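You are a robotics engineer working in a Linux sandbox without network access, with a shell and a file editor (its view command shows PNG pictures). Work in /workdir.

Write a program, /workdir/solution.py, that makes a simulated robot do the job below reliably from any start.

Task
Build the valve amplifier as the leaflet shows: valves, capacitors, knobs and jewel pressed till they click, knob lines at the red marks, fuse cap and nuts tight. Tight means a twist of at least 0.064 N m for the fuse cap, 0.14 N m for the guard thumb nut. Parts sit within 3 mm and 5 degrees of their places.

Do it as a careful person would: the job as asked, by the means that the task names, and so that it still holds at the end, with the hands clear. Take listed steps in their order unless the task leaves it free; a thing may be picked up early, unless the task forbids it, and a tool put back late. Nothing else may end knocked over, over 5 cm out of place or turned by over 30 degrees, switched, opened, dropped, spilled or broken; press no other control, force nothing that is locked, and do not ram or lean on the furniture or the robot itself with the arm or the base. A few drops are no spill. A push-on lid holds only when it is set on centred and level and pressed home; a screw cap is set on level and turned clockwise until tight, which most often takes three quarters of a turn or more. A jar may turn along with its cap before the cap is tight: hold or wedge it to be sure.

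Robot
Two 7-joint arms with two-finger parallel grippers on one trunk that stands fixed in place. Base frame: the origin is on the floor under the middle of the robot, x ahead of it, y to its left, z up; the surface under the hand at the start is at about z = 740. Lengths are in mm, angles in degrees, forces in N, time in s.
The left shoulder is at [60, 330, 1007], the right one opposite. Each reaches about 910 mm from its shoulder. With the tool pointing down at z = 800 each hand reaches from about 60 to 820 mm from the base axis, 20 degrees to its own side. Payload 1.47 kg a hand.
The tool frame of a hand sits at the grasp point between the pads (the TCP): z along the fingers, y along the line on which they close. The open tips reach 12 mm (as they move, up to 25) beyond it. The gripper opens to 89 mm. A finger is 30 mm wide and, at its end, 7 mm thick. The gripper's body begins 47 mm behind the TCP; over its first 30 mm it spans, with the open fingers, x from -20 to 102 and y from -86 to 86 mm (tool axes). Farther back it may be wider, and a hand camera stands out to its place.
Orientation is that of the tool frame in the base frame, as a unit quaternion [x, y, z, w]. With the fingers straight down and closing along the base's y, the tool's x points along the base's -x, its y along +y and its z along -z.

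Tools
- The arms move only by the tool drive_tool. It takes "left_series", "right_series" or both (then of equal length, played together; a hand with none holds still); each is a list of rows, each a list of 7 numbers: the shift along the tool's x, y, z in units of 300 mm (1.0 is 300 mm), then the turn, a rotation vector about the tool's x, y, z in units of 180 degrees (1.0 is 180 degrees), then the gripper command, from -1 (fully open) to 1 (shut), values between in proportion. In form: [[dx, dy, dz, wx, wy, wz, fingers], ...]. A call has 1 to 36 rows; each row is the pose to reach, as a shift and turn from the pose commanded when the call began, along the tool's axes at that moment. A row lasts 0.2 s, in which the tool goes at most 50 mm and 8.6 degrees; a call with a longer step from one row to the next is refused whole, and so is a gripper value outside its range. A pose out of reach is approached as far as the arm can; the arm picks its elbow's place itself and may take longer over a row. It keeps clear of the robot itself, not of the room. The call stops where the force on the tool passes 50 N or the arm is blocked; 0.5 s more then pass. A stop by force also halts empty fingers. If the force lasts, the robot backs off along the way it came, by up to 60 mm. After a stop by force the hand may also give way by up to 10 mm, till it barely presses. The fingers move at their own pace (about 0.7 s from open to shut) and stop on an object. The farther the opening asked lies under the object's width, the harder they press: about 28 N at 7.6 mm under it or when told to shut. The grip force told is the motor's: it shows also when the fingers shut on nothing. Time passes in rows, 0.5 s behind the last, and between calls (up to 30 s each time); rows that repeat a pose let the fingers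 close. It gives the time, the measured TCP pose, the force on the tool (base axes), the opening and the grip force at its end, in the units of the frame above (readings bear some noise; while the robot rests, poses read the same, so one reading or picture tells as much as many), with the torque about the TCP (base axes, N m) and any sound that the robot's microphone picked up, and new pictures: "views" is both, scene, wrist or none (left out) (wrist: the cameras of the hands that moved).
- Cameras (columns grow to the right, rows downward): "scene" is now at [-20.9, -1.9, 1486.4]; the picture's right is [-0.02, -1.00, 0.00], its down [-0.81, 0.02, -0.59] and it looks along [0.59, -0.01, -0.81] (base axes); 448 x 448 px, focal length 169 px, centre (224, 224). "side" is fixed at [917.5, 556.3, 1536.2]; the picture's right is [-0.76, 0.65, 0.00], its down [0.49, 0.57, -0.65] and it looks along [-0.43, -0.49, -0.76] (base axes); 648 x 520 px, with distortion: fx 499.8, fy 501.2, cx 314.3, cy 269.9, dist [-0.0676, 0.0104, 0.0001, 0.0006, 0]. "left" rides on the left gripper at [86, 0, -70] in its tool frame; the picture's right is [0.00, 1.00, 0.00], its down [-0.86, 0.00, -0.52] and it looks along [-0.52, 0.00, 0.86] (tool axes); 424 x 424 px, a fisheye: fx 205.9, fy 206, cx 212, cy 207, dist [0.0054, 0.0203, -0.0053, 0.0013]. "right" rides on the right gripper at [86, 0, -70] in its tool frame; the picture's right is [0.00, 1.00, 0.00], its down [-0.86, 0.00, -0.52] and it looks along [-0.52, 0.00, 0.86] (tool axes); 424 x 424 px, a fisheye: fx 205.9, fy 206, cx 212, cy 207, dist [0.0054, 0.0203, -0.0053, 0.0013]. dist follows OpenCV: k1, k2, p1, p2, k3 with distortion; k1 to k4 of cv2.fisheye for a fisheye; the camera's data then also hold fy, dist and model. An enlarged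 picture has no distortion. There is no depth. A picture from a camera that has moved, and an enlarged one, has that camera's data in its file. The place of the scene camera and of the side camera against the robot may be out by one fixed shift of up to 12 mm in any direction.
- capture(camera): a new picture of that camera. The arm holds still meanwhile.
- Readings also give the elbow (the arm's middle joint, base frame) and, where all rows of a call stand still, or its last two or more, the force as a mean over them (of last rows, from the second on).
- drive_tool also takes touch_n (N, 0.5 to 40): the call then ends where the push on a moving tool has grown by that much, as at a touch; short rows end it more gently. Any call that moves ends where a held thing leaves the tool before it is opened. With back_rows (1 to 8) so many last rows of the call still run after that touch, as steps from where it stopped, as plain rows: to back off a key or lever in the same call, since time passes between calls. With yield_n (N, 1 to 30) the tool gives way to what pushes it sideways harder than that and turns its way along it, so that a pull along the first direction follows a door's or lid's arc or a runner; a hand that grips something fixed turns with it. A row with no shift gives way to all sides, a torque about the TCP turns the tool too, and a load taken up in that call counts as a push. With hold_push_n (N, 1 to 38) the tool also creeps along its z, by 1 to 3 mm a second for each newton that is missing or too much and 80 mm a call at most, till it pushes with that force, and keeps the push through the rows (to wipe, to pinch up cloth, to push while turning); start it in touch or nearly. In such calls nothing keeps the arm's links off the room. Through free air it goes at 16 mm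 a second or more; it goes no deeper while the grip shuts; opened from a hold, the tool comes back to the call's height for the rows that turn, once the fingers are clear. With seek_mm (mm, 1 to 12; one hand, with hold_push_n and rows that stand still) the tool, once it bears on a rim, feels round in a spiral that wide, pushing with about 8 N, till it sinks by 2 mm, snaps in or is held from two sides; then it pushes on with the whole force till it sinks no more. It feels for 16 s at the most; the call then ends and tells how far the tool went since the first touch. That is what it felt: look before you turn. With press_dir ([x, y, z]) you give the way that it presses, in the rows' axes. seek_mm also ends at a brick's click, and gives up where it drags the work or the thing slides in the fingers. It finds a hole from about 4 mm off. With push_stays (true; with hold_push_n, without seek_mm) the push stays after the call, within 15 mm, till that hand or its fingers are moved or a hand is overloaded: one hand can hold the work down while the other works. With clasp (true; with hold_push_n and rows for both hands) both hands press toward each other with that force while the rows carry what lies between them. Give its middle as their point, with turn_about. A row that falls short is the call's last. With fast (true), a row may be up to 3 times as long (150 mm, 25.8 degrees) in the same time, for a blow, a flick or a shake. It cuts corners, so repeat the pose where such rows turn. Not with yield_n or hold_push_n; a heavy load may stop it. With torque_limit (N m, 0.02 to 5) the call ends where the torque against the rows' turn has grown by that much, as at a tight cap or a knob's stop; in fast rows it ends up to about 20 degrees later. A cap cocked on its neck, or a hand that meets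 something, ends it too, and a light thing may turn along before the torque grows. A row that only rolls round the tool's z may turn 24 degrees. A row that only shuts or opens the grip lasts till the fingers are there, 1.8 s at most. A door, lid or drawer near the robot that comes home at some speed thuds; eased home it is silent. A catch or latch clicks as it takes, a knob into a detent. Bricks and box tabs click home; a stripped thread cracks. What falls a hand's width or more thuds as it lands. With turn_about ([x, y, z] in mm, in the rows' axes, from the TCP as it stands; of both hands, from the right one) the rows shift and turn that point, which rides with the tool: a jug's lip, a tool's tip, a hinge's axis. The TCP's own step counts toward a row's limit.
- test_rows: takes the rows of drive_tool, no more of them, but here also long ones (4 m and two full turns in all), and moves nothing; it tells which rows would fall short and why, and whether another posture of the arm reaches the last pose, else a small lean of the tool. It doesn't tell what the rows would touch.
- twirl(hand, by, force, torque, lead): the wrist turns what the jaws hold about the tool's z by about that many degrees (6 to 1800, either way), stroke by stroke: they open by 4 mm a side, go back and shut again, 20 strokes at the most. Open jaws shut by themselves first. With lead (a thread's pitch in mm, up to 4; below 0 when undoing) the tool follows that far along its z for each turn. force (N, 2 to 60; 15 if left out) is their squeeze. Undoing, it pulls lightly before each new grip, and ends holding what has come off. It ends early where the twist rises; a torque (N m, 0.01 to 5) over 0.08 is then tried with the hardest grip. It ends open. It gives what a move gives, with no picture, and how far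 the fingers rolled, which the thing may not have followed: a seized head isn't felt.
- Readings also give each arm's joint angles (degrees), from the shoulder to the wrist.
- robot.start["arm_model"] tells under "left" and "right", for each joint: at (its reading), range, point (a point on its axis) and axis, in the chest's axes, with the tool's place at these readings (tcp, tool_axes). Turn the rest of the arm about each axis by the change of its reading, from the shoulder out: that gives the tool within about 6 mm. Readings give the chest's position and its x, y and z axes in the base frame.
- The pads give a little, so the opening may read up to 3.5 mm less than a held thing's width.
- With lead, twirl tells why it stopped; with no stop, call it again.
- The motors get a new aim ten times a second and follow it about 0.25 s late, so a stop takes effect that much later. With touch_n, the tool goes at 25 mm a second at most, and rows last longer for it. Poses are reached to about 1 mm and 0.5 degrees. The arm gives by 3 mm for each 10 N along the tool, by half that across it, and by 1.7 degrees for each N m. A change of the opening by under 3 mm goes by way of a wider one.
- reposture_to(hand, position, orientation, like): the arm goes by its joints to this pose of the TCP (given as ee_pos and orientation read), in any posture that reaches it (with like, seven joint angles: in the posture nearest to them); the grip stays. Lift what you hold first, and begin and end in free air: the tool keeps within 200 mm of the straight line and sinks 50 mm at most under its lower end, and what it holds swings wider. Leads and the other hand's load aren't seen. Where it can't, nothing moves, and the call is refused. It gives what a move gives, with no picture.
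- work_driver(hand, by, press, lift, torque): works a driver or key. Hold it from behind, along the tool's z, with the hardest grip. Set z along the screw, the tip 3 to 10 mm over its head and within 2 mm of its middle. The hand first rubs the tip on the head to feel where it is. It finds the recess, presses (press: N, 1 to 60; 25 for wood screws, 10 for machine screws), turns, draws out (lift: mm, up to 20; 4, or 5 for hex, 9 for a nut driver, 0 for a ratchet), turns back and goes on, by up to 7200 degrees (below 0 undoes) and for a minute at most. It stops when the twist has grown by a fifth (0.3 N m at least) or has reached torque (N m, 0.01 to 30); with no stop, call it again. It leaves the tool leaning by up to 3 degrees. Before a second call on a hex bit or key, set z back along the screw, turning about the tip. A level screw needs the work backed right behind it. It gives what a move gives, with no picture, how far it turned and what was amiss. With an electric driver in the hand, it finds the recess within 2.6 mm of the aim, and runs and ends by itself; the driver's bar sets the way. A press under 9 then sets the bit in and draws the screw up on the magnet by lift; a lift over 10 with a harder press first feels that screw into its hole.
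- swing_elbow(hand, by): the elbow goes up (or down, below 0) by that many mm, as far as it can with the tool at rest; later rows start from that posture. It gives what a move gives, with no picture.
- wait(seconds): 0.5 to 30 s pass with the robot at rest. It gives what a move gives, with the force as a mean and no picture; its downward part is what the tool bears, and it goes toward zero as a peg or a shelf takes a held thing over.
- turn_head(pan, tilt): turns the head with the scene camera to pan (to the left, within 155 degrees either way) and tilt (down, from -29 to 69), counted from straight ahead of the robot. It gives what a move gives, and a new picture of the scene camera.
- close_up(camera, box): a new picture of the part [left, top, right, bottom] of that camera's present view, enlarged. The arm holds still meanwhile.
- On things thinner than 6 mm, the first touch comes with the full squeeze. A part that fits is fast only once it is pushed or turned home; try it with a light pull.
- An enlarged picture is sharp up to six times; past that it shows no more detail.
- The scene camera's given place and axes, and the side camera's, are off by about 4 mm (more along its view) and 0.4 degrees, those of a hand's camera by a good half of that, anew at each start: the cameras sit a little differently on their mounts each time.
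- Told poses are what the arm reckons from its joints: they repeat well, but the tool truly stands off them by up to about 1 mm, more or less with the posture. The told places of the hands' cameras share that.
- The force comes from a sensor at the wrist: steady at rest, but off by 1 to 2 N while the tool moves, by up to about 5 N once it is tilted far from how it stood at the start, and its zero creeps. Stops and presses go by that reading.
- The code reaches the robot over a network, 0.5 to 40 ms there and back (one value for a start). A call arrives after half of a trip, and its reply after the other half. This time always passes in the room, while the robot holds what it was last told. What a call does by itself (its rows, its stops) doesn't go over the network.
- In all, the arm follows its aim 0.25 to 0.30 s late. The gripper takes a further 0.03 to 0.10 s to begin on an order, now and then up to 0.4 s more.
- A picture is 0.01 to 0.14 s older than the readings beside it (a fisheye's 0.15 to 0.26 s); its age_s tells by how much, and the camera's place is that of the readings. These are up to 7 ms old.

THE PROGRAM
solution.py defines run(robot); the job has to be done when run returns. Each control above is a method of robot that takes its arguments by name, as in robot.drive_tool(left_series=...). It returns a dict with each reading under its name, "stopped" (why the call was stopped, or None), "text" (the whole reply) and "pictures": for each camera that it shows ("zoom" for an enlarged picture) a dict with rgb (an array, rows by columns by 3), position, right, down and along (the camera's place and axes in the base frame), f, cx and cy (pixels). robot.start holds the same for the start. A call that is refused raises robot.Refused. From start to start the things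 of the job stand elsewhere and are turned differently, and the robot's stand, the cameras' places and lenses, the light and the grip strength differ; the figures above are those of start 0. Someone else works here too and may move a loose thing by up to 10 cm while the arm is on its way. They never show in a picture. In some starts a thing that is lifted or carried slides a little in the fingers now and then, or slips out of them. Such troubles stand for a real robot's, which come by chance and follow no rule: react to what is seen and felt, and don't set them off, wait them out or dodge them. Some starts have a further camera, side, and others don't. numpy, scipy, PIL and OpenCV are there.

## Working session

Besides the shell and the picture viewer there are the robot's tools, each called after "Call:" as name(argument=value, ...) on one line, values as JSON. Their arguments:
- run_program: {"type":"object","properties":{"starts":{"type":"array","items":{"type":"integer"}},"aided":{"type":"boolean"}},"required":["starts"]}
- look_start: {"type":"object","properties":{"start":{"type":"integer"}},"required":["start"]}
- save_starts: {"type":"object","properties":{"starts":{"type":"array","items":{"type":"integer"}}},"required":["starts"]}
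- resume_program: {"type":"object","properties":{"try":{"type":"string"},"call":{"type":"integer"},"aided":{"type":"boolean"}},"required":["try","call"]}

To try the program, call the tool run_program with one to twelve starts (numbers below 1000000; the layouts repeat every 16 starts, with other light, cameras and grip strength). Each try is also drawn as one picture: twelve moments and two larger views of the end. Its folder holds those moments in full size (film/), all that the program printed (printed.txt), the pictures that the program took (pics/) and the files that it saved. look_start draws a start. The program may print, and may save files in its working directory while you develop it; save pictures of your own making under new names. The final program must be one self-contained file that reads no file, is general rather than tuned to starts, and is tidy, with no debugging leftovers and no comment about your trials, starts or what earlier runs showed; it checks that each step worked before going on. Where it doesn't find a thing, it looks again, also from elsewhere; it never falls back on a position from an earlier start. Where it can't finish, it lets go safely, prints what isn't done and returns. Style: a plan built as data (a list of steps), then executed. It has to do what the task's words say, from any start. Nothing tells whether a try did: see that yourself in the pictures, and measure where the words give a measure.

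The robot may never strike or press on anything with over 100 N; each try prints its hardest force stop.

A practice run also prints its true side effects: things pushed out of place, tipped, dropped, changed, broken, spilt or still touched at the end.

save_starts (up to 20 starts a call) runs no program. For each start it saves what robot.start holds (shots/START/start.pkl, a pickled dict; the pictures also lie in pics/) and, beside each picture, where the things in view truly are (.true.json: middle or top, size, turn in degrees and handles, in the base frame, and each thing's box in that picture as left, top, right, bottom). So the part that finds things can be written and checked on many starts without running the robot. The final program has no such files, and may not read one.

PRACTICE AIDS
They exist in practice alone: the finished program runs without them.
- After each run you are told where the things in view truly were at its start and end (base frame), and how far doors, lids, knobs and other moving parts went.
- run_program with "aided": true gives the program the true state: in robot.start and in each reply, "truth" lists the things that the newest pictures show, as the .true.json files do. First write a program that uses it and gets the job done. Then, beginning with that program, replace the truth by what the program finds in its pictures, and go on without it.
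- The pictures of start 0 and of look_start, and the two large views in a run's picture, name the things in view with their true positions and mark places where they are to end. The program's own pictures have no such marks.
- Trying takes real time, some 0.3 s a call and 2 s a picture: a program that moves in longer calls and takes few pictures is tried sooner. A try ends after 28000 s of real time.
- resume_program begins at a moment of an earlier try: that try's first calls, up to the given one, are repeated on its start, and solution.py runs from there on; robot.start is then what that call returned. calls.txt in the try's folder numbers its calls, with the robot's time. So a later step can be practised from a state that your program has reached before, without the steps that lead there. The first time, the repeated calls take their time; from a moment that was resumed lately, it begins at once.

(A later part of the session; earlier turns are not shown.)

```bash
cd /workdir; cat src/a_geometry.py src/b_hand.py src/c_view.py
```

```text
"""Builds the valve amplifier of the leaflet, part by part.

Lengths are in mm, angles in degrees, forces in N. Poses are 4 x 4 matrices in the base frame.
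A part's own frame has its origin in the middle of its foot and z along its axis.
"""
from dataclasses import dataclass, field
from itertools import product

import cv2
import numpy as np
from scipy.ndimage import median_filter
from scipy.spatial.transform import Rotation

TABLE = 740.0
UP = np.array([0.0, 0.0, 1.0])


class Trouble(Exception):
    """A step did not work."""


# ---------------------------------------------------------------- geometry

def wrap(angle):
    return (angle + 180.0) % 360.0 - 180.0


def unit(v):
    v = np.asarray(v, float)
    return v / np.maximum(np.linalg.norm(v, axis=-1, keepdims=True), 1e-9)


def bearing(v):
    return np.degrees(np.arctan2(v[1], v[0]))


def heading(angle):
    a = np.radians(angle)
    return np.stack([np.cos(a), np.sin(a), np.zeros_like(a, float)], -1)


def shift(x=0.0, y=0.0, z=0.0):
    pose = np.eye(4)
    pose[:3, 3] = x, y, z
    return pose


def turn(x=0.0, y=0.0, z=0.0):
    """The turn by this rotation vector."""
    pose = np.eye(4)
    pose[:3, :3] = cv2.Rodrigues(np.radians([x, y, z]))[0]
    return pose


def turn_of(pose):
    return Rotation.from_matrix(pose[:3, :3]).as_rotvec(degrees=True)


def inverse(pose):
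    return np.linalg.inv(pose)


def apply(pose, points):
    return np.asarray(points, float) @ pose[:3, :3].T + pose[:3, 3]


def standing(x, y, z, yaw=0.0):
    return shift(x, y, z) @ turn(z=yaw)


def yaw_of(pose):
    """The bearing of a pose's x axis, also when it leans about its y axis."""
    y = pose[:3, 1]
    return bearing(np.cross(y, UP if pose[2, 2] > 0 else -UP))


def tilt_of(pose):
    return np.degrees(np.arccos(np.clip(pose[2, 2], -1, 1)))


def downward(place, yaw, lean=0.0):
    """A tool pose with the camera toward yaw and the fingers leant that way from straight down."""
    return shift(*place) @ turn(z=yaw) @ turn(x=180) @ turn(y=lean)


# ---------------------------------------------------------------- hands

OPEN = 89.0
CAMERA_MOUNT = shift(86, 0, -70) @ turn(y=-31.15) @ turn(z=90)
FISHEYE_F, FISHEYE_CENTRE, FISHEYE_K = 205.9, (212.0, 207.0), (0.0054, 0.0203, -0.0053, 0.0013)


def tip_reach(width):
    """How far the finger tips stand beyond the TCP at this opening."""
    return np.sqrt(55.0 ** 2 - (width / 2 - 9) ** 2) - 29.9


def gripper_boxes(width):
    """Fingers, knuckles, body and camera as boxes (x0, x1, y0, y1, z0, z1) in the tool frame."""
    tip, inner = tip_reach(width), width / 2
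    finger = [(16, inner, inner + 7, tip - 10, tip), (16, inner, inner + 14, tip - 46, tip - 10),
              (14, inner, inner + 25, tip - 56, tip - 46), (10, inner, inner + 40, tip - 66, tip - 56),
              (8, inner, min(inner + 51, 86), tip - 95, tip - 66)]
    boxes = [(-x, x, *sorted((s * y0, s * y1)), z0, z1) for x, y0, y1, z0, z1 in finger for s in (-1, 1)]
    return boxes + [(-23, 23, -52, 52, -80, -47), (-37, 37, -52, 52, -153, -80), (-60, -30, -22, 22, -120, -84),
                    (74, 110, -13, 13, -100, -66), (37, 80, -6, 6, -130, -90), (-45, 45, -45, 45, -200, -153)]


class Hand:
    """One arm with its gripper and camera."""

    def __init__(self, robot, readings, side):
        self.robot, self.readings, self.side = robot, readings, side
        self.sign = 1 if side == 'left' else -1
        self.shoulder = np.array(robot.start['arm_model'][side]['point'][0]) + robot.start['chest position']
        self.camera = CAMERA_MOUNT.copy()
        self.opening = OPEN
        self.sounds = ''

    def read(self, name):
        return np.array(self.readings[f'{self.side}_{name}'], float)

    @property
    def pose(self):
        pose = shift(*self.read('ee_pos'))
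        pose[:3, :3] = Rotation.from_quat(self.read('orientation')).as_matrix()
        return pose

    @property
    def place(self):
        return self.read('ee_pos')

    @property
    def width(self):
        return float(self.read('grip_width'))

    def call(self, control, **arguments):
        reply = getattr(self.robot, control)(**arguments)
        self.readings.update(reply)
        self.sounds += ' '.join(line for line in reply['text'].splitlines() if line.startswith('heard'))
        return reply

    def wrist(self, pose):
        """Where the wrist's centre lies at this tool pose."""
        axis = pose[:3, 2]
        flange = pose[:3, 3] - 247 * axis
        out = flange - self.shoulder
        return flange - 76 * unit(out - axis * (out @ axis))

    def spare_reach(self, pose):
        return 648.5 - np.linalg.norm(self.wrist(pose) - self.shoulder)

    def roll(self, pose):
        """About what the last joint reads at this tool pose, counted counterclockwise from above."""
        axis = pose[:3, 2]
        out = pose[:3, 3] - 247 * axis - self.wrist(pose)
        return np.degrees(np.arctan2(-np.cross(out, pose[:3, 0]) @ axis, out @ pose[:3, 0]))

    def rows(self, steps):
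        fingers = 1 - 2 * min(max(self.opening, 0.0), OPEN) / OPEN
        return [[*map(float, step[:3, 3] / 300), *map(float, turn_of(step) / 180), fingers] for step in steps]

    def drive(self, steps, **options):
        """Plays poses given in the tool's frame. Tells why it stopped, if it did."""
        return self.call('drive_tool', **{self.side + '_series': self.rows(steps)}, **options)['stopped']

    def follow(self, poses, **options):
        """Plays poses given in the base frame."""
        for first in range(0, len(poses), 20):
            here = inverse(self.pose)
            stopped = self.drive([here @ pose for pose in poses[first:first + 20]], **options)
            if stopped:
                return stopped
        return None

    def line(self, start, goal, step=45.0, spin=None):
        """Poses along a straight line. With spin the tool turns that far about the vertical on its way."""
        spin = 0.0 if spin is None else spin
        rest = turn_of(inverse(start) @ turn(z=-spin) @ goal)
        way = goal[:3, 3] - start[:3, 3]
        count = int(max(np.linalg.norm(way) / step, (abs(spin) + np.linalg.norm(rest)) / 7.5)) + 1
        poses = []
        for part in np.arange(1, count + 1) / count:
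            pose = turn(z=spin * part) @ start @ turn(*(rest * part))
            pose[:3, 3] = start[:3, 3] + way * part
            poses.append(pose)
        return poses

    def move(self, goal, step=45.0, rest=0, **options):
        return self.follow(self.line(self.pose, goal, step) + [goal] * rest, **options)

    def nudge(self, way, step=10.0, rest=0, **options):
        """Shifts the tool's aim by this much in the base frame; also of use while the tool bears on something."""
        local = self.pose[:3, :3].T @ np.asarray(way, float)
        count = min(int(np.ceil(np.linalg.norm(local) / step - 1e-6)), 36 - rest) or 1
        steps = [shift(*(local * k / count)) for k in range(1, count + 1)]
        return self.drive(steps + steps[-1:] * rest, **options)

    def set_opening(self, opening):
        self.opening = opening
        return self.drive([np.eye(4)] * 2)

    def spin_to(self, goal):
        """The turn about the vertical to this pose, the way round that the last joint allows."""
        here = self.pose
        short = wrap(yaw_of(goal) - yaw_of(here))
        swing = wrap(bearing(goal[:3, 3] - self.shoulder) - bearing(here[:3, 3] - self.shoulder))
        joint = self.sign * self.read('joint angles')[6] - swing
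        return min((short, short - 360, short + 360), key=lambda spin: abs(joint + spin))

    def raise_elbow(self):
        self.call('swing_elbow', hand=self.side, by=150)

    def picture(self, middle, radius):
        """An enlarged picture of the ball of this radius round a point, or None if that is out of view."""
        pose = self.pose
        ray = apply(inverse(pose @ self.camera), middle)
        if ray[2] < 0.5 * np.linalg.norm(ray):
            return None
        off_axis = np.arccos(ray[2] / np.linalg.norm(ray))
        bent = off_axis * (1 + sum(k * off_axis ** (2 * n + 2) for n, k in enumerate(FISHEYE_K)))
        centre = FISHEYE_CENTRE + FISHEYE_F * bent * unit(ray[:2])
        half = max(FISHEYE_F * np.arctan(radius / np.linalg.norm(ray)), 35.0)
        centre = np.clip(centre, half, 424 - half)
        reply = self.robot.close_up(camera=self.side, box=[int(round(v)) for v in (*(centre - half), *(centre + half))])
        return View(self, reply['pictures']['zoom'], pose)


# ---------------------------------------------------------------- pictures

BRIGHT, DARK = (0.33, 0.34, 0.33), (-0.5, -0.35, -0.15)
BLUE, YELLOW, RED = (-0.7, 0.0, 0.7), (0.6, 0.4, -1.0), (1.0, -0.7, -0.3)


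def corners(box):
    return np.array(list(product(box[0:2], box[2:4], box[4:6])), float)


def sample(image, pixels):
    flat = pixels.reshape(-1, pixels.shape[-2], 2).astype(np.float32)
    found = cv2.remap(image, flat, None, cv2.INTER_LINEAR, borderMode=cv2.BORDER_REPLICATE)
    return found.reshape(pixels.shape[:-1] + image.shape[2:])


class View:
    """An enlarged picture of a hand's camera. Colours are logarithms, so that shade only adds a constant."""

    def __init__(self, hand, picture, tool, width):
        axes = np.array([picture['right'], picture['down'], picture['along']]).T
        self.hand, self.tool = hand, tool.copy()
        self.tool[:3, :3] = Rotation.from_matrix(axes @ CAMERA_MOUNT[:3, :3].T).as_matrix()
        self.f, self.centre = picture['f'], np.array([picture['cx'], picture['cy']]) - 0.5
        self.colours = cv2.GaussianBlur(np.log(picture['rgb'].astype(np.float32) + 10), (0, 0), 0.8)
        self.clear = np.pad(np.ones(np.subtract(self.colours.shape[:2], 4), np.float32), 2)
        self.tones = {}
        for box in gripper_boxes(width)[:6]:
            self.hide(apply(self.tool, corners(box)))

    @property
    def camera(self):
        return self.tool @ self.hand.camera

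    def project(self, points):
        camera = self.camera
        rays = (points - camera[:3, 3]) @ camera[:3, :3]
        return self.centre + self.f * rays[..., :2] / np.maximum(rays[..., 2:], 1.0)

    def hide(self, points):
        """Leaves out the part of the picture that a convex thing covers."""
        pixels = np.clip(self.project(points), -5000, 5000).astype(np.int32)
        cv2.fillConvexPoly(self.clear, cv2.convexHull(pixels), 0.0)

    def shows(self, pixels):
        return sample(self.clear, pixels) > 0.99

    def toned(self, tone):
        if tone not in self.tones:
            self.tones[tone] = self.colours @ np.float32(tone)
        return self.tones[tone]


def slopes(image, blur):
    """The direction in which the image falls off, of nearly unit length at clear edges."""
    smooth = cv2.GaussianBlur(image, (0, 0), blur)
    fall = -np.dstack([cv2.Sobel(smooth, -1, 1, 0), cv2.Sobel(smooth, -1, 0, 1)]) / 8
    return fall / np.sqrt((fall ** 2).sum(2, keepdims=True) + (0.03 / blur) ** 2)
```

```bash
cd /workdir; cat src/d_shapes.py src/e_things.py src/f_search.py
```

```text
# ---------------------------------------------------------------- shapes

def edge(points, along, outward, sign, shown=UP, hidden=0.0):
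    """Rows of: point, direction, outward, a face that must be in sight, one that must not, and a sign.

    The sign is 1 where the shape's tone is stronger inside the edge, -1 where it is weaker, 0 if unknown.
    """
    return np.stack(np.broadcast_arrays(points, along, outward, shown, hidden, float(sign)), 1)


def ring(x, y, z, radius, sign, count=20, arc=(0, 360)):
    outward = heading(np.linspace(*arc, count, endpoint=False))
    return edge((x, y, z) + radius * outward, np.cross(UP, outward), outward, sign)


def stroke(start, end, outward, sign, count=10, **faces):
    points = np.linspace(start, end, count + 2)[1:-1]
    return edge(points, unit(np.subtract(end, start)), unit(outward), sign, **faces)


def polygon(points, z, sign, count):
    """The sides of a level polygon whose corners run counterclockwise."""
    points = np.array([(*point, z) for point in points], float)
    return np.concatenate([stroke(a, b, np.cross(b - a, UP), sign, count)
                           for a, b in zip(points, np.roll(points, -1, 0))])


def rectangle(x, y, z, half_x, half_y, sign, count):
    return polygon([(x - half_x, y - half_y), (x + half_x, y - half_y), (x + half_x, y + half_y),
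                    (x - half_x, y + half_y)], z, sign, count)


def block(size, count):
    """The outline of a box that stands on the origin."""
    half, found = np.array(size) / 2, []
    for shown, hidden in product(np.concatenate([np.eye(3), -np.eye(3)]), repeat=2):
        along = np.cross(shown, hidden)
        if along.any():
            middle = (shown + hidden + UP) * half
            found.append(stroke(middle - along * half, middle + along * half, shown + hidden, 1,
                                int(count * abs(along @ half) / half.max()), shown=shown, hidden=hidden))
    return np.concatenate(found)


@dataclass(eq=False)
class Flat:
    """A shape with fixed edges."""
    tone: tuple
    size: tuple
    lines: np.ndarray

    def edges(self, eye):
        return self.lines


@dataclass(eq=False)
class Round:
    """Cylinders (radius, from, to) on top of each other, with rings (radius, sign) on the top or else a dome."""
    tone: tuple
    sections: tuple
    rings: tuple = ()
    dome: bool = False
    sign: int = 1

    @property
    def size(self):
        return 2 * self.sections[0][0], 2 * self.sections[0][0], self.sections[-1][2] + self.dome * self.sections[-1][0]

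    def edges(self, eye):
        (foot, low, _), (head, _, top) = self.sections[0], self.sections[-1]
        around = heading(np.arange(0, 360, 12))
        along = np.cross(UP, around)
        found = [ring(0, 0, top, radius, sign) for radius, sign in self.rings]
        for radius, start, end in self.sections:
            grazing = np.degrees(np.arccos(radius / max(np.hypot(*eye[:2]), radius)))
            for outward in heading(bearing(eye) + np.array([-grazing, grazing])) if grazing > 30 else ():
                found.append(stroke(radius * outward + start * UP, radius * outward + end * UP, outward, self.sign,
                                    int((end - start) / 6) + 3, shown=unit(eye - end * UP)))
            if end < top:
                found.append(edge(radius * around + end * UP, along, UP, self.sign, around - 0.3 * unit(eye)))
        for radius, z, face in ((foot, low, -UP), (head, top, UP))[:2 - self.dome]:
            for shown, hidden in ((face, around), (around, face)):
                found.append(edge(radius * around + z * UP, along, around + face, self.sign, shown, hidden))
        if self.dome:
            sight, sine = unit(eye - top * UP), head / np.linalg.norm(eye - top * UP)
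            across = unit(np.cross(sight, UP + 1e-3))
            normals = sine * sight + np.sqrt(1 - sine ** 2) * around @ [across, np.cross(sight, across), sight]
            normals = normals[normals[:, 2] > 0]
            found.append(edge(top * UP + head * normals, unit(np.cross(sight, normals)), normals, self.sign, sight))
        return np.concatenate(found)


def edges_seen(shape, pose, view):
    """Points of a shape's edges that face the camera, the way across each as seen from there, and their signs."""
    eye = apply(inverse(pose), view.camera[:3, 3])
    points, along, outward, shown, hidden, signs = shape.edges(eye).transpose(1, 0, 2)
    sight = eye - points
    across = unit(np.cross(sight, along))
    across *= np.sign((across * outward).sum(1, keepdims=True))
    keep = ((shown * sight).sum(1) > 0) & ((hidden * sight).sum(1) <= 0)
    return apply(pose, points[keep]), across[keep] @ pose[:3, :3].T, signs[keep, 0]


def match_edges(shape, pose, view, window):
    """For each edge point in the picture: where it is, the way across, how far off the edge is, and how clear."""
    points, across, signs = edges_seen(shape, pose, view)
    keep = view.shows(view.project(points)) if len(points) else []
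    points, across, signs = points[keep], across[keep], signs[keep]
    if not len(points):
        return points, across, signs, signs, signs
    pixel = np.linalg.norm(points - view.camera[:3, 3], axis=1) / view.f
    step = np.maximum(window / 12, pixel / 4)
    stops = np.arange(-16, 17)
    profile = sample(view.toned(shape.tone), view.project(points[:, None] + (step[:, None] * stops)[..., None]
                                                          * across[:, None]))
    drop = profile[:, :-4] - profile[:, 4:]
    drop = np.where(signs[:, None] == 0, abs(drop), drop * signs[:, None])
    rows, peak = np.arange(len(drop)), 1 + (drop * (1 - 0.5 * (stops[2:-2] / 14) ** 2))[:, 1:-1].argmax(1)
    before, at, after = (drop[rows, peak + k] for k in (-1, 0, 1))
    fine = np.clip((before - after) / np.minimum(2 * (before - 2 * at + after), -1e-6), -1, 1)
    clear = np.clip(at / np.minimum(4 * step / pixel, 3) / 0.03 - 0.2, 0, 1) * (abs(peak - 14) < 13)
    return points, across, (peak - 14 + fine) * step, clear, pixel


def fit(shape, pose, views, spread, windows, hands=()):
    """Moves a pose till the shape's edges lie on those in the pictures.

    spread tells how far it may shift and turn along the base's axes. The cameras of these hands are corrected too.
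    """
    pivot = apply(pose, UP * shape.size[2] / 2)
    jitter = 6 + 6 * len(hands)
    spread = np.array([*spread, *(3, 3, 3, 0.3, 0.3, 0.3) * len(hands), *(0.3,) * 3 * len(views)]) + 1e-4
    state, first, mounts = np.zeros(len(spread)), pose, [hand.camera for hand in hands]
    for window in windows:
        rows, offsets, weights = [np.zeros((0, len(state)))], [[]], [[]]
        for n, view in enumerate(views):
            own = slice(jitter + 3 * n, jitter + 3 * n + 3)
            points, across, offset, clear, pixel = match_edges(shape, shift(*state[own]) @ pose, view, window)
            row = np.zeros((len(points), len(state)))
            row[:, :3] = row[:, own] = across
            row[:, 3:6] = np.radians(np.cross(points - pivot - state[:3], across))
            if view.hand in hands:
                camera, k = view.camera, 6 + 6 * hands.index(view.hand)
                row[:, k:k + 3] = -across @ camera[:3, :3]
                row[:, k + 3:k + 6] = -np.radians(np.cross(points - camera[:3, 3], across)) @ camera[:3, :3]
            rows.append(row)
            offsets.append(offset)
            weights.append(clear / np.maximum(window / 2, pixel) ** 2)
        rows, offsets, weights = map(np.concatenate, (rows, offsets, weights))
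        change = np.zeros(len(state))
        for _ in range(5):
            trust = weights / (1 + 6 * weights * (offsets - rows @ change) ** 2)
            change = np.linalg.solve(rows.T @ (rows * trust[:, None]) + np.diag(spread ** -2.0),
                                     rows.T @ (trust * offsets) - state / spread ** 2)
        state += change
        pose = shift(*(pivot + state[:3])) @ turn(*state[3:6]) @ shift(*-pivot) @ first
        for k, (hand, mount) in enumerate(zip(hands, mounts), 1):
            hand.camera = mount @ shift(*state[6 * k:6 * k + 3]) @ turn(*state[6 * k + 3:6 * k + 6])
    return pose


def support(shape, pose, views):
    """The share of a shape's edges that the pictures bear out."""
    found = [match_edges(shape, pose, view, 2.0)[2:] for view in views]
    offset, clear, pixel = (np.concatenate(column) for column in zip(*found))
    return float((clear * np.exp(-(offset / (0.6 + 0.5 * pixel)) ** 2)).sum() / (len(clear) + 10))


# ---------------------------------------------------------------- the amplifier and its parts

DECK = 49.0
TRAY_FLOOR, TRAY_RIM = 6.0, 13.0


def chassis_lines():
    lines = [rectangle(0, 60, 93.6, 32.4, 25.4, 0, 10), ring(100, -70, 68.6, 7, -1, 12),
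             ring(100, -70, 69, 3.9, -1, 8), ring(-100, -70, 55.4, 3.85, 1, 8)]
    for s in (-1, 1):
        lines += [ring(78 * s, 60, 58.5, 14.1, -1), ring(78 * s, 60, 59.2, 5.7, 0, 10),
                  ring(112 * s, -12, 150.7, 2, 0, 8), ring(35 * s, -70, 62.3, 2.25, 0, 8),
                  polygon([(35 * s - 3.5, -49), (35 * s, -55.5), (35 * s + 3.5, -49)], 50, -1, 4),
                  stroke((129.8 * s, -90, DECK), (129.8 * s, 90, DECK), (s, 0, 0), 1, 30),
                  stroke((-125, 94.9 * s, 48.6), (125, 94.9 * s, 48.6), (0, s, 0), 0, 20)]
        for x, outer, inner in ((22, 17.35, 14.5), (64, 13.85, 11.0)):
            lines += [ring(x * s, -12, 58, outer, 1, 20, (-70, 250)), ring(x * s, -12, 58, inner, -1, 20, (-70, 250))]
    return np.concatenate(lines)


def plate_lines():
    slots = [rectangle(x, 0, 4, 3, 16, 1, 3) for x in np.linspace(-75, 75, 8)]
    return np.concatenate([block((254, 54, 4), 30), ring(-112, 0, 4, 3.8, 1, 12), ring(112, 0, 4, 3.8, 1, 12), *slots])


def stripe(start, end, width, shown):
    """The two long edges of a mark that lies in a part's plane y = 0."""
    return np.concatenate([stroke(np.add(start, side * width / 2), np.add(end, side * width / 2), side, 1, 5,
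                                  shown=shown) for side in np.array([(0, 1, 0), (0, -1, 0)])])


def valve_key(radius):
    return (Flat(YELLOW, (0, 0, 0), stripe((radius + 0.5, 0, 5), (radius + 4, 0, 5), 2.6, (1, 0, 0.15))),
            Flat(BRIGHT, (0, 0, 0), stripe((radius, 0, 9), (radius, 0, 19), 2, (1, 0, -0.1))))


@dataclass(eq=False)
class Kind:
    """A kind of part. Marks lie toward its x axis."""
    name: str
    shape: object
    marks: tuple = ()
    plug: object = None


CHASSIS = Flat(BRIGHT, (280, 190, DECK), chassis_lines())
TRAYS = [Flat(BLUE, (x, y, TRAY_RIM), block((x, y, TRAY_RIM), 40)) for x, y in ((280, 240), (230, 230))]

CAPACITOR = Kind('capacitor', Round(BLUE, ((12.4, 9.2, 55),), ((9.1, -1),)), plug=Round(BRIGHT, ((4.5, 0, 8),), sign=0))
COVER = Kind('transformer cover', Flat(RED, (72, 58, 50), block((71.4, 57.4, 49.6), 12)))
LARGE_VALVE = Kind('large valve', Round(DARK, ((14, 0.2, 19.3), (13.5, 19.3, 58.3)), dome=True), valve_key(14))
SMALL_VALVE = Kind('small valve', Round(DARK, ((10.5, 0.2, 19.3), (10, 19.3, 44.8)), dome=True), valve_key(10.5))
FUSE = Kind('fuse', Round(BRIGHT, ((3, 0, 32),), ((3, 1),), sign=0))
FUSE_CAP = Kind('fuse cap', Round(DARK, ((10.5, 0.6, 21.9),)))
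JEWEL = Kind('jewel', Round(RED, ((8, 0.6, 13.7),)))
KNOB = Kind('knob', Round(DARK, ((13, 0.6, 17.8),)), (Flat(BRIGHT, (0, 0, 0), stripe((2, 0, 18), (12, 0, 18), 1.6, UP)),))
SLEEVE = Kind('sleeve', Round(BRIGHT, ((8, 0.4, 84.9),), ((7.8, 1), (3.6, -1)), sign=0))
PLATE = Kind('guard plate', Flat(DARK, (254, 54, 4), plate_lines()))
NUT = Kind('thumb nut', Round(YELLOW, ((9.9, 5, 14),), ((3.4, -1),)))


# ---------------------------------------------------------------- searching the pictures

CELL = 3.0
GRID = np.stack(np.meshgrid(np.arange(180, 1100, CELL), np.arange(-720, 720, CELL), [TABLE], indexing='ij'), -1)[:, :, 0]


def lying(shape, middle, direction):
    """The pose of a round part on its side, the top toward this bearing."""
    return standing(*middle, direction) @ turn(y=90) @ shift(z=-shape.size[2] / 2)


def from_above(view, image, height):
    """An image of this view laid on a level plane over the table, and where it shows that plane."""
    pixels = view.project(GRID + height * UP)
    return sample(image, pixels), view.shows(pixels)


def search_flat(shape, views, floor, count=3):
    """The likeliest poses of a shape with a flat top, by its edges on that top."""
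    height, field, seen = shape.size[2], 0.0, 1.0
    for view in views:
        image, shown = from_above(view, cv2.GaussianBlur(view.toned(shape.tone), (0, 0), 1.5), floor + height)
        field, seen = field + slopes(image, 0.8) * shown[..., None], seen + shown
    field = np.float32(field / seen[..., None])
    points, _, outward, shown, _, signs = shape.lines.transpose(1, 0, 2)
    keep = (shown[:, 2] > 0) & (abs(points[:, 2] - height) < 12)
    half, found = int(np.hypot(*shape.size[:2]) / 2 / CELL) + 2, []
    for yaw in range(0, 360, 3):
        kernel = np.zeros((2 * half + 1, 2 * half + 1, 2), np.float32)
        cells = np.rint(apply(turn(z=yaw), points[keep])[:, :2] / CELL).astype(int) + half
        np.add.at(kernel, tuple(cells.T), apply(turn(z=yaw), outward * signs)[keep, 1::-1])
        scores = cv2.matchTemplate(field, kernel, cv2.TM_CCORR)
        best = np.unravel_index(scores.argmax(), scores.shape)
        found.append((scores[best], standing(*GRID[half:, half:][best][:2], TABLE + floor, yaw)))
    poses = []
    for _, pose in sorted(found, key=lambda entry: -entry[0]):
        if all(np.linalg.norm(pose[:3, 3] - other[:3, 3]) > 15 or pose[:3, 0] @ other[:3, 0] < 0.9 for other in poses):
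            poses.append(pose)
    return poses[:count]


def standing_out(tone, views, height):
    """By how much this tone stands out from its surroundings at this height, in all views alike."""
    least = np.full(GRID.shape[:2], np.inf)
    for view in views:
        image = view.toned(tone)
        around = cv2.resize(median_filter(image[::12, ::12], 9), image.shape[::-1])
        excess, shown = from_above(view, cv2.dilate(image - around, np.ones((5, 5))), height)
        least[shown] = np.minimum(least, excess)[shown]
    return np.where(np.isfinite(least), least, 0.0)


def agreement(shape, pose, shifts, views, fields):
    """How well the pictures' edges agree with the shape's, for each of these shifts of the pose."""
    total, count = 0.0, 12.0
    for view in views:
        if not view.shows(view.project(apply(pose, UP * shape.size[2] * np.array([[0], [1]])))).any():
            continue
        points, across, signs = edges_seen(shape, pose, view)
        ways = unit(view.project(points + across) - view.project(points)) * signs[:, None]
        pixels = view.project(shifts[:, None] + points)
        shown = view.shows(pixels) & (signs != 0)
        total = total + ((sample(fields[view], pixels) * ways).sum(2) * shown).sum(1)
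        count = count + shown.sum(1)
    return total / count + np.zeros(len(shifts))


def search_round(shape, views, floors, allowed, count):
    """The likeliest poses of a round part, upright and on its side."""
    radius, height = shape.size[0] / 2, shape.size[2]
    fields = {view: slopes(view.toned(shape.tone), 1.5 * view.f / (view.camera[2, 3] - TABLE)) for view in views}
    upright = (height - radius * shape.dome, [shift()], 0.0)
    on_side = (radius, [lying(shape, (0, 0, 0), direction) for direction in range(0, 360, 15)], radius)
    poses = []
    for probe, attitudes, lift in (upright, on_side)[:1 + bool(shape.sign and height > 40)]:
        cells = allowed & (standing_out(shape.tone, views, probe + TRAY_FLOOR / 2) > 0.1)
        places = GRID[cells] + (floors[cells] + lift)[:, None] * UP
        _, patches = np.unique(places[:, :2] // 45, axis=0, return_inverse=True)
        found = []
        for patch in np.unique(patches):
            group = places[patches == patch]
            middle = group.mean(0)
            near = [view for view in views if view.shows(view.project(middle + height * np.array([0 * UP, UP]))).any()]
            for attitude in attitudes:
                scores = agreement(shape, shift(*middle) @ attitude, group - middle, near, fields)
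                found.append((scores.max(), shift(*group[scores.argmax()]) @ attitude))
        best = []
        for score, pose in sorted(found, key=lambda entry: -entry[0])[:40]:
            if score > 0.2 and all(abs(apply(pose - other, [0 * UP, height * UP])).max() > 12 for other in best):
                best.append(pose)
        poses += best[:count]
    return poses
```

```bash
cd /workdir; cat dev/off.py dev/t1.py dev/e8.py dev/e9.py dev/debug.py mk.sh mont.py; cat dev/lib0.py
```

```text
import pickle,glob,numpy as np,cv2,sys,time,os
sys.path.insert(0,'/workdir');os.chdir('/workdir')
from mont import mont
np.set_printoptions(precision=2,suppress=True,linewidth=200)
for f in sorted(glob.glob('src/[a-h]_*.py')): exec(compile(open(f).read(),f,'exec'))
class FH:
    def __init__(s,side): s.side=side;s.camera=CAMERA_MOUNT.copy()
def load(path,hands=None):
    S,T=pickle.load(open(glob.glob(path+'/shots.pkl')[0],'rb'));H=hands or {k:FH(k) for k in('left','right')};V=[]
    for s in S:
        v=View(H[s['side']],s['pic'],s['pose'],s['width']);v.tag=s['tag'];v.rgb=s['pic']['rgb'];V.append(v)
    return V,T,H
def tpose(t): return standing(t['centre'][0],t['centre'][1],t['foot_top_z'][0],t['yaw'])
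def draw(v,items,scale=1.5,gain=1.3,crop=None):
    im=cv2.resize(np.clip(v.rgb[:,:,::-1]*gain,0,255).astype(np.uint8),None,fx=scale,fy=scale,interpolation=cv2.INTER_CUBIC)
    for shape,pose in items:
        P=edges_seen(shape,pose,v)[0];U=v.project(P)
        for u,ok in zip(U,v.shows(U)): cv2.circle(im,(int((u[0]+.5)*scale),int((u[1]+.5)*scale)),1,(0,255,0) if ok else (0,0,255),-1)
    if crop:
        u=(v.project(apply(pose,UP*shape.size[2]/2))+.5)*scale;im=cv2.getRectSubPix(im,(crop,crop),tuple(u))
    return im
def calib(V,T,H,tag='chassis'):
    ch=[t for t in T if 'chassis' in t['name']][0];C=[v for v in V if v.tag==tag]
    p=fit(CHASSIS,tpose(ch),C,(20,20,0,0,0,5),(6,6,4,3,2,1.5,1,1),list(H.values()));return p,C
exec(open('dev/off.py').read())
ims=[]
for n in range(16,32):
    V,T,H=load(f'runs/01[12]_start{n}');t=time.time()
    c=[fit(CHASSIS,p,V,(9,9,0,0,0,3),(8,6,4,3,2)) for p in search_flat(CHASSIS,V,0)];s=[support(CHASSIS,p,V) for p in c]
    p=fit(CHASSIS,c[np.argmax(s)],V,(9,9,0,0,0,3),(5,4,3,2,2),list(H.values()));tr=[t for t in T if 'chassis' in t['name']][0]
    o=f'{n} ch {np.array(s)} {support(CHASSIS,p,V):.2f} {p[:2,3]-tr["centre"][:2]} {wrap(yaw_of(p)-tr["yaw"]):.1f} t={time.time()-t:.1f}'
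    for sh,fl,nm in((TRAYS[0],0,None),(TRAYS[1],0,None),(PLATE.shape,15,'guard plate'),(COVER.shape,3,'transformer cover')):
        c=[fit(sh,p,V,(9,9,3 if nm else 0,0,0,3),(8,6,4,3,2)) for p in search_flat(sh,V,fl)];s=[support(sh,p,V) for p in c];p=c[np.argmax(s)]
        o+=f' | {max(s):.2f} '
        if nm: tr=[t for t in T if nm==t['name']][0];o+=f'{p[:3,3]-tpose(tr)[:3,3]} {(yaw_of(p)-tr["yaw"]+90)%180-90:.1f}'
        else:
            o+=f'{p[:2,3].round()}'
            if n<18:
                X,Y=np.meshgrid(np.arange(-150,150,.5),np.arange(130,-130,-.5));P=apply(p,np.dstack([X,Y,0*X+13]));U=[(v.shows(v.project(P)),sample(v.rgb,v.project(P))) for v in V]
                im=(sum(m[...,None]*i.astype(float) for m,i in U)/np.maximum(sum(m for m,i in U),1)[...,None]*1.3).clip(0,255).astype(np.uint8)[:,:,::-1].copy()
                cv2.rectangle(im,(300-sh.size[0],260-sh.size[1]),(300+sh.size[0],260+sh.size[1]),(0,255,0));ims.append(im)
    print(o)
mont(ims,'v/a.png',2)
SH=[]
class View:
    def __init__(s,hand,pic,pose):
        SH.append(dict(pic=pic,pose=pose,side=hand.side,width=hand.width,tag=TAG[0]))
TAG=['']
def go(h,goal):
    az=bearing(h.wrist(goal)-h.shoulder);t=h.readings['clock']
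    like=[-h.sign*az,0,0,100,0,90,h.sign*wrap(yaw_of(goal)-az)]
    try:
        r=h.call('reposture_to',hand=h.side,position=goal[:3,3].tolist(),orientation=Rotation.from_matrix(goal[:3,:3]).as_quat().tolist(),like=[float(v) for v in like])
    except Exception as e:
        log('refused',e);return
    log(h.side,'dt',round(h.readings['clock']-t,1),'err',h.place-goal[:3,3],turn_of(inverse(goal)@h.pose),'q',h.read('joint angles'),'like',np.array(like)[[0,6]],'spare',round(h.spare_reach(goal)),r['stopped'])
    h.drive([np.eye(4)])
def station(h,x,y,z,yaw,lean):
    pose=downward((0,0,0),yaw,lean);pose[:3,3]=np.array([x,y,z])-apply(pose,CAMERA_MOUNT[:3,3]);return pose
def run(robot):
    rd=dict(robot.start);L,R=Hand(robot,rd,'left'),Hand(robot,rd,'right');truth={(t['name'],tuple(t['centre'])):t for t in robot.start['truth']}
    def note():
        for t in robot.capture(camera=h.side).get('truth',[]): truth[(t['name'],tuple(t['centre']))]=t
    for h in (L,R):
        h.opening=0
        go(h,downward((300,h.sign*560,1080),h.sign*40))
    for h in (R,L):
        for x,y,lean in ((410,500,12),(410,300,12),(410,100,12),(595,100,12),(595,300,12),(595,500,12),(760,500,23),(760,300,23),(760,100,23)):
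            TAG[0]='survey'
            go(h,station(h,x,h.sign*y,1140,0,lean));c=(h.pose@h.camera)[:3,3]
            for dy in (-110,110):
                h.picture(np.array([c[0]+400*np.tan(np.radians(lean-12)),c[1]+dy,TABLE]),150)
            if y==300 and x>500: note()
        go(h,downward((300,h.sign*560,1080),h.sign*40))
    pickle.dump((SH,list(truth.values())),open('shots.pkl','wb'))
SH=[]
class View:
    def __init__(s,hand,pic,pose):
        SH.append(dict(pic=pic,pose=pose,side=hand.side,width=hand.width,tag=TAG[0]))
TAG=['']
def go(h,goal):
    az=bearing(h.wrist(goal)-h.shoulder)
    like=[-h.sign*az,0,0,100,0,90,h.sign*wrap(yaw_of(goal)-az)]
    try: r=h.call('reposture_to',hand=h.side,position=goal[:3,3].tolist(),orientation=Rotation.from_matrix(goal[:3,:3]).as_quat().tolist(),like=[float(v) for v in like])
    except Exception as e:
        log('refused',e);return False
    h.drive([np.eye(4)]*2);return True
def vp(target,az,slant,z):
    d=(z-target[2])/np.cos(np.radians(slant));eye=np.array(target)+d*(np.sin(np.radians(slant))*heading(az)+np.cos(np.radians(slant))*UP)
    pose=downward((0,0,0),az,min(0,30-slant));pose[:3,3]=eye-apply(pose,CAMERA_MOUNT[:3,3]);return pose
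def run(robot):
    rd=dict(robot.start);L,R=Hand(robot,rd,'left'),Hand(robot,rd,'right');truth={(t['name'],tuple(t['centre'])):t for t in robot.start['truth']}
    for h in (L,R): go(h,downward((300,h.sign*560,1080),h.sign*40))
    T={(t['name'],tuple(t['centre'])):t for t in robot.capture(camera='scene')['truth']};truth.update(T)
    ch=[t for t in truth.values() if 'chassis' in t['name']][0];C=standing(*ch['centre'][:2],TABLE,ch['yaw'])
    things=[(t['name'],np.array(t['centre']),t) for t in truth.values() if t is not ch]
    if ch['centre'][0]==479: things.append(('jewel',np.array([525,-405,752.]),None))
    else: things=[t for t in things if t[2]['tilt']>20]
    for h in (R,L):
        for az in (0,80,-80,150):
            TAG[0]='chassis';az=az+bearing(C[:3,3]-h.shoulder)
            g=vp(apply(C,(0,0,49)),az,22,1040)
            if h.spare_reach(g)>10 and go(h,g):
                for x in (-60,60): h.picture(apply(C,(x,-5,55)),85)
        seen=set()
        for name,c,t in things:
            if c[1]*h.sign<0 or (name in seen and t['tilt']<20): continue
            seen.add(name);TAG[0]=(name,c,t);out=bearing(c-h.shoulder)
            for az,slant in ((60,28),(-100,42),(150,42)):
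                g=vp(c,out+az,slant,1010)
                if h.spare_reach(g)>10 and go(h,g):
                    if 'plate' in name:
                        for dy in(-100,0,100): h.picture(c+[0,dy,0],50)
                    else: h.picture(c,40)
        go(h,downward((300,h.sign*560,1080),h.sign*40))
    pickle.dump((SH,list(truth.values())),open('shots.pkl','wb'))

import time, pickle
np.set_printoptions(precision=2, suppress=True, linewidth=200)
def log(*a):
    with open('log.txt','a') as f: f.write(' '.join(str(x) for x in a)+'\n')
#!/bin/bash
cd /workdir; cat "$@" > solution.py; python3 -m py_compile solution.py
import sys,cv2,numpy as np
def mont(files,out,cols=3,scale=1.0,label=True):
    ims=[cv2.imread(f) if isinstance(f,str) else f for f in files]
    ims=[cv2.resize(i,None,fx=scale,fy=scale,interpolation=cv2.INTER_CUBIC if scale>1 else cv2.INTER_AREA) for i in ims]
    h=max(i.shape[0] for i in ims);w=max(i.shape[1] for i in ims)
    rows=(len(ims)+cols-1)//cols
    M=np.zeros((rows*h,cols*w,3),np.uint8)
    for k,i in enumerate(ims):
        r,c=divmod(k,cols);M[r*h:r*h+i.shape[0],c*w:c*w+i.shape[1]]=i
        if label and isinstance(files[k],str):
            cv2.putText(M,files[k].split('/')[-1][:-4],(c*w+3,r*h+14),0,0.45,(0,255,255),1)
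    cv2.imwrite(out,M)
if __name__=='__main__':
    mont(sys.argv[4:],sys.argv[1],int(sys.argv[2]),float(sys.argv[3]))
import time, json, pickle
import numpy as np, cv2
from scipy.spatial.transform import Rotation as Rot
np.set_printoptions(precision=2, suppress=True, linewidth=200)
def unit(v):
    v=np.asarray(v,float); return v/np.linalg.norm(v)
def down(yaw, lean=0.0):
    c,s=np.cos(np.radians(yaw)),np.sin(np.radians(yaw))
    R=np.array([[c,s,0],[s,-c,0],[0,0,-1.0]])
    return R@Rot.from_euler('y',lean,degrees=True).as_matrix()
def yaw_of(R): return np.degrees(np.arctan2(R[0,1],-R[1,1]))
def g_of(w): return float(np.clip(1-2*w/89.0,-1,1))
class Arm:
    def __init__(s,robot,side):
        s.robot=robot;s.side=side;s.r=robot.start;s.g=-1.0
        s.cp,s.cR=s.p.copy(),s.R.copy()
    @property
    def p(s): return np.array(s.r[s.side+'_ee_pos'],float)
    @property
    def R(s): return Rot.from_quat(s.r[s.side+'_orientation']).as_matrix()
    @property
    def F(s): return np.array(s.r[s.side+'_contact_force'],float)
    @property
    def M(s): return np.array(s.r[s.side+'_moment'],float)
    @property
    def w(s): return s.r[s.side+'_grip_width']
    @property
    def q(s): return np.array(s.r[s.side+'_joint angles'],float)
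    def sync(s): s.cp,s.cR=s.p.copy(),s.R.copy()
    def rows(s,poses):
        return [list(s.cR.T@(p-s.cp)/300)+list(Rot.from_matrix(s.cR.T@R).as_rotvec()/np.pi)+[g] for p,R,g in poses]
    def play(s,poses,**kw):
        s.r=s.robot.drive_tool(**{s.side+'_series':[[float(x) for x in r] for r in s.rows(poses)]},**kw)
        s.g=poses[-1][2]
        if s.r['stopped'] or 'hold_push_n' in kw: s.sync()
        else: s.cp,s.cR=poses[-1][0].copy(),poses[-1][1].copy()
        return s.r
    def go(s,p=None,R=None,g=None,step=40,astep=8,hold=0,rv=None,**kw):
        p=s.cp.copy() if p is None else np.array(p,float); R=s.cR if R is None else R; g=s.g if g is None else g
        if rv is None: rv=Rot.from_matrix(R@s.cR.T).as_rotvec()
        n=int(max(1,np.ceil(np.linalg.norm(p-s.cp)/step),np.ceil(np.degrees(np.linalg.norm(rv))/astep)))
        poses=[(s.cp+(p-s.cp)*k/n,Rot.from_rotvec(rv*k/n).as_matrix()@s.cR,g) for k in range(1,n+1)]+[(p,R,g)]*hold
        m=20 if np.linalg.norm(rv)>2.8 else 36
        for i in range(0,len(poses),m):
            r=s.play(poses[i:i+m],**kw)
            if r['stopped']: break
        return r
    def goyaw(s,p,yaw,lean=0,**kw):
        # picks the way round that keeps the last joint in range
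        y0=yaw_of(s.cR); d=(yaw-y0+180)%360-180
        sg=1 if s.side=='left' else -1
        sh=np.array([60,330*sg]); az=lambda q:np.degrees(np.arctan2(q[1]-sh[1],q[0]-sh[0]))
        q7=lambda d:s.q[6]+sg*(d-(az(p)-az(s.cp)))
        d=min([d,d+360,d-360],key=lambda d:abs(q7(d)))
        if abs(d)>170:
            s.go((s.cp+p)/2,down(y0+d/2,lean),**kw)
        return s.go(p,down(yaw,lean),**kw)
    def show(s,tag=''):
        print(tag,s.side,'t',s.r['clock'],'p',s.p,'err',s.p-s.cp,'rot',np.degrees(Rot.from_matrix(s.R@s.cR.T).as_rotvec()),'F',s.F,'M',s.M,'w',s.w,'gf',s.r[s.side+'_gripper_force'],'q',s.q,'stop',s.r['stopped'],'|',s.extra())
    def extra(s):
        return ' / '.join(l for l in s.r['text'].split('\n') if not l.startswith(('left_','right_','chest','head','clock','truth')))
    def cam(s):
        R=s.R; a=np.radians(31.3)
        C=R@np.array([[0,1,0],[-np.cos(a),0,-np.sin(a)],[-np.sin(a),0,np.cos(a)]]).T
        return s.p+R@np.array([86,0,-70.]),C
    def pix(s,P):
        c,C=s.cam(); v=C.T@(np.asarray(P,float)-c); r=np.hypot(v[0],v[1]); th=np.arctan2(r,v[2])
        td=th*(1+0.0054*th**2+0.0203*th**4-0.0053*th**6+0.0013*th**8)
        return np.array([212+205.9*td*v[0]/max(r,1e-9),207+206*td*v[1]/max(r,1e-9)]),np.linalg.norm(v)
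    def zoom(s,P,half):
        u,d=s.pix(P); h=max(206*half/d,35)
        box=[int(round(x)) for x in (u[0]-h,u[1]-h,u[0]+h,u[1]+h)]
        r=s.robot.close_up(camera=s.side,box=box)
        return r
def things(r,name): return [t for t in r['truth'] if t['name']==name]
_log=[]
def print(*a):
    with open('log.txt','a') as f: f.write(' '.join(str(x) for x in a)+'\n')
SH=[]
def keep(r,arm,tag):
    pic=dict(list(r['pictures'].values())[0]); pic['tag']=tag; pic['side']=arm.side; pic['p']=arm.p; pic['R']=arm.R; pic['w']=arm.w; pic['q']=arm.q
    SH.append(pic); return pic
def dump(): pickle.dump(SH,open('shots.pkl','wb'))
def lookpose(P,yaw,dist,lean=0,off=0):
    """TCP pose that puts P on the camera axis at dist"""
    R=down(yaw,lean); a=np.radians(31.3+off)
    return np.asarray(P,float)-R@(np.array([86,0,-70.])+dist*np.array([-np.sin(a),0,np.cos(a)])),R
def settle(arm,t=1.0): arm.r=arm.robot.wait(seconds=t)
def tip(w): return np.sqrt(55**2-(w/2-9)**2)-29.9
def fine(A,p=None,R=None,tol=0.25):
    p=A.cp.copy() if p is None else np.array(p,float)
    A.go(p,R,hold=2)
    for k in range(3):
        e=p-A.p
        if np.abs(e).max()<tol: break
        A.go(A.cp+e,hold=2)
def truth(robot,A,name=None):
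    r=robot.capture(camera='side')
    T=[t for t in r['truth'] if name is None or t['name']==name]
    print('  truth',[(t['centre'],t['yaw'],t['tilt']) for t in T]); return T
def pick(A,xy,ztip,yaw,w,g=1.0,high=960):
    A.go([A.cp[0],A.cp[1],high]); A.goyaw([xy[0],xy[1],high],yaw,g=g_of(w+14))
    z=ztip+tip(w)
    fine(A,[xy[0],xy[1],z+40]); A.go(A.cp-[0,0,40],step=20,hold=2);A.show('at')
    A.go(g=g,hold=1);A.show('shut')
    A.go(A.cp+[0,0,20],step=10);A.go([A.cp[0],A.cp[1],high]);A.show('up')
    return z
def push(A,n,rows=5,**kw):
    A.go(hold=rows,hold_push_n=n,**kw);A.show('push %s %s'%(n,kw))
def leave(A,w,high=960):
    A.go(g=g_of(w+10),hold=1);A.show('open');A.go([A.cp[0],A.cp[1],high])
```

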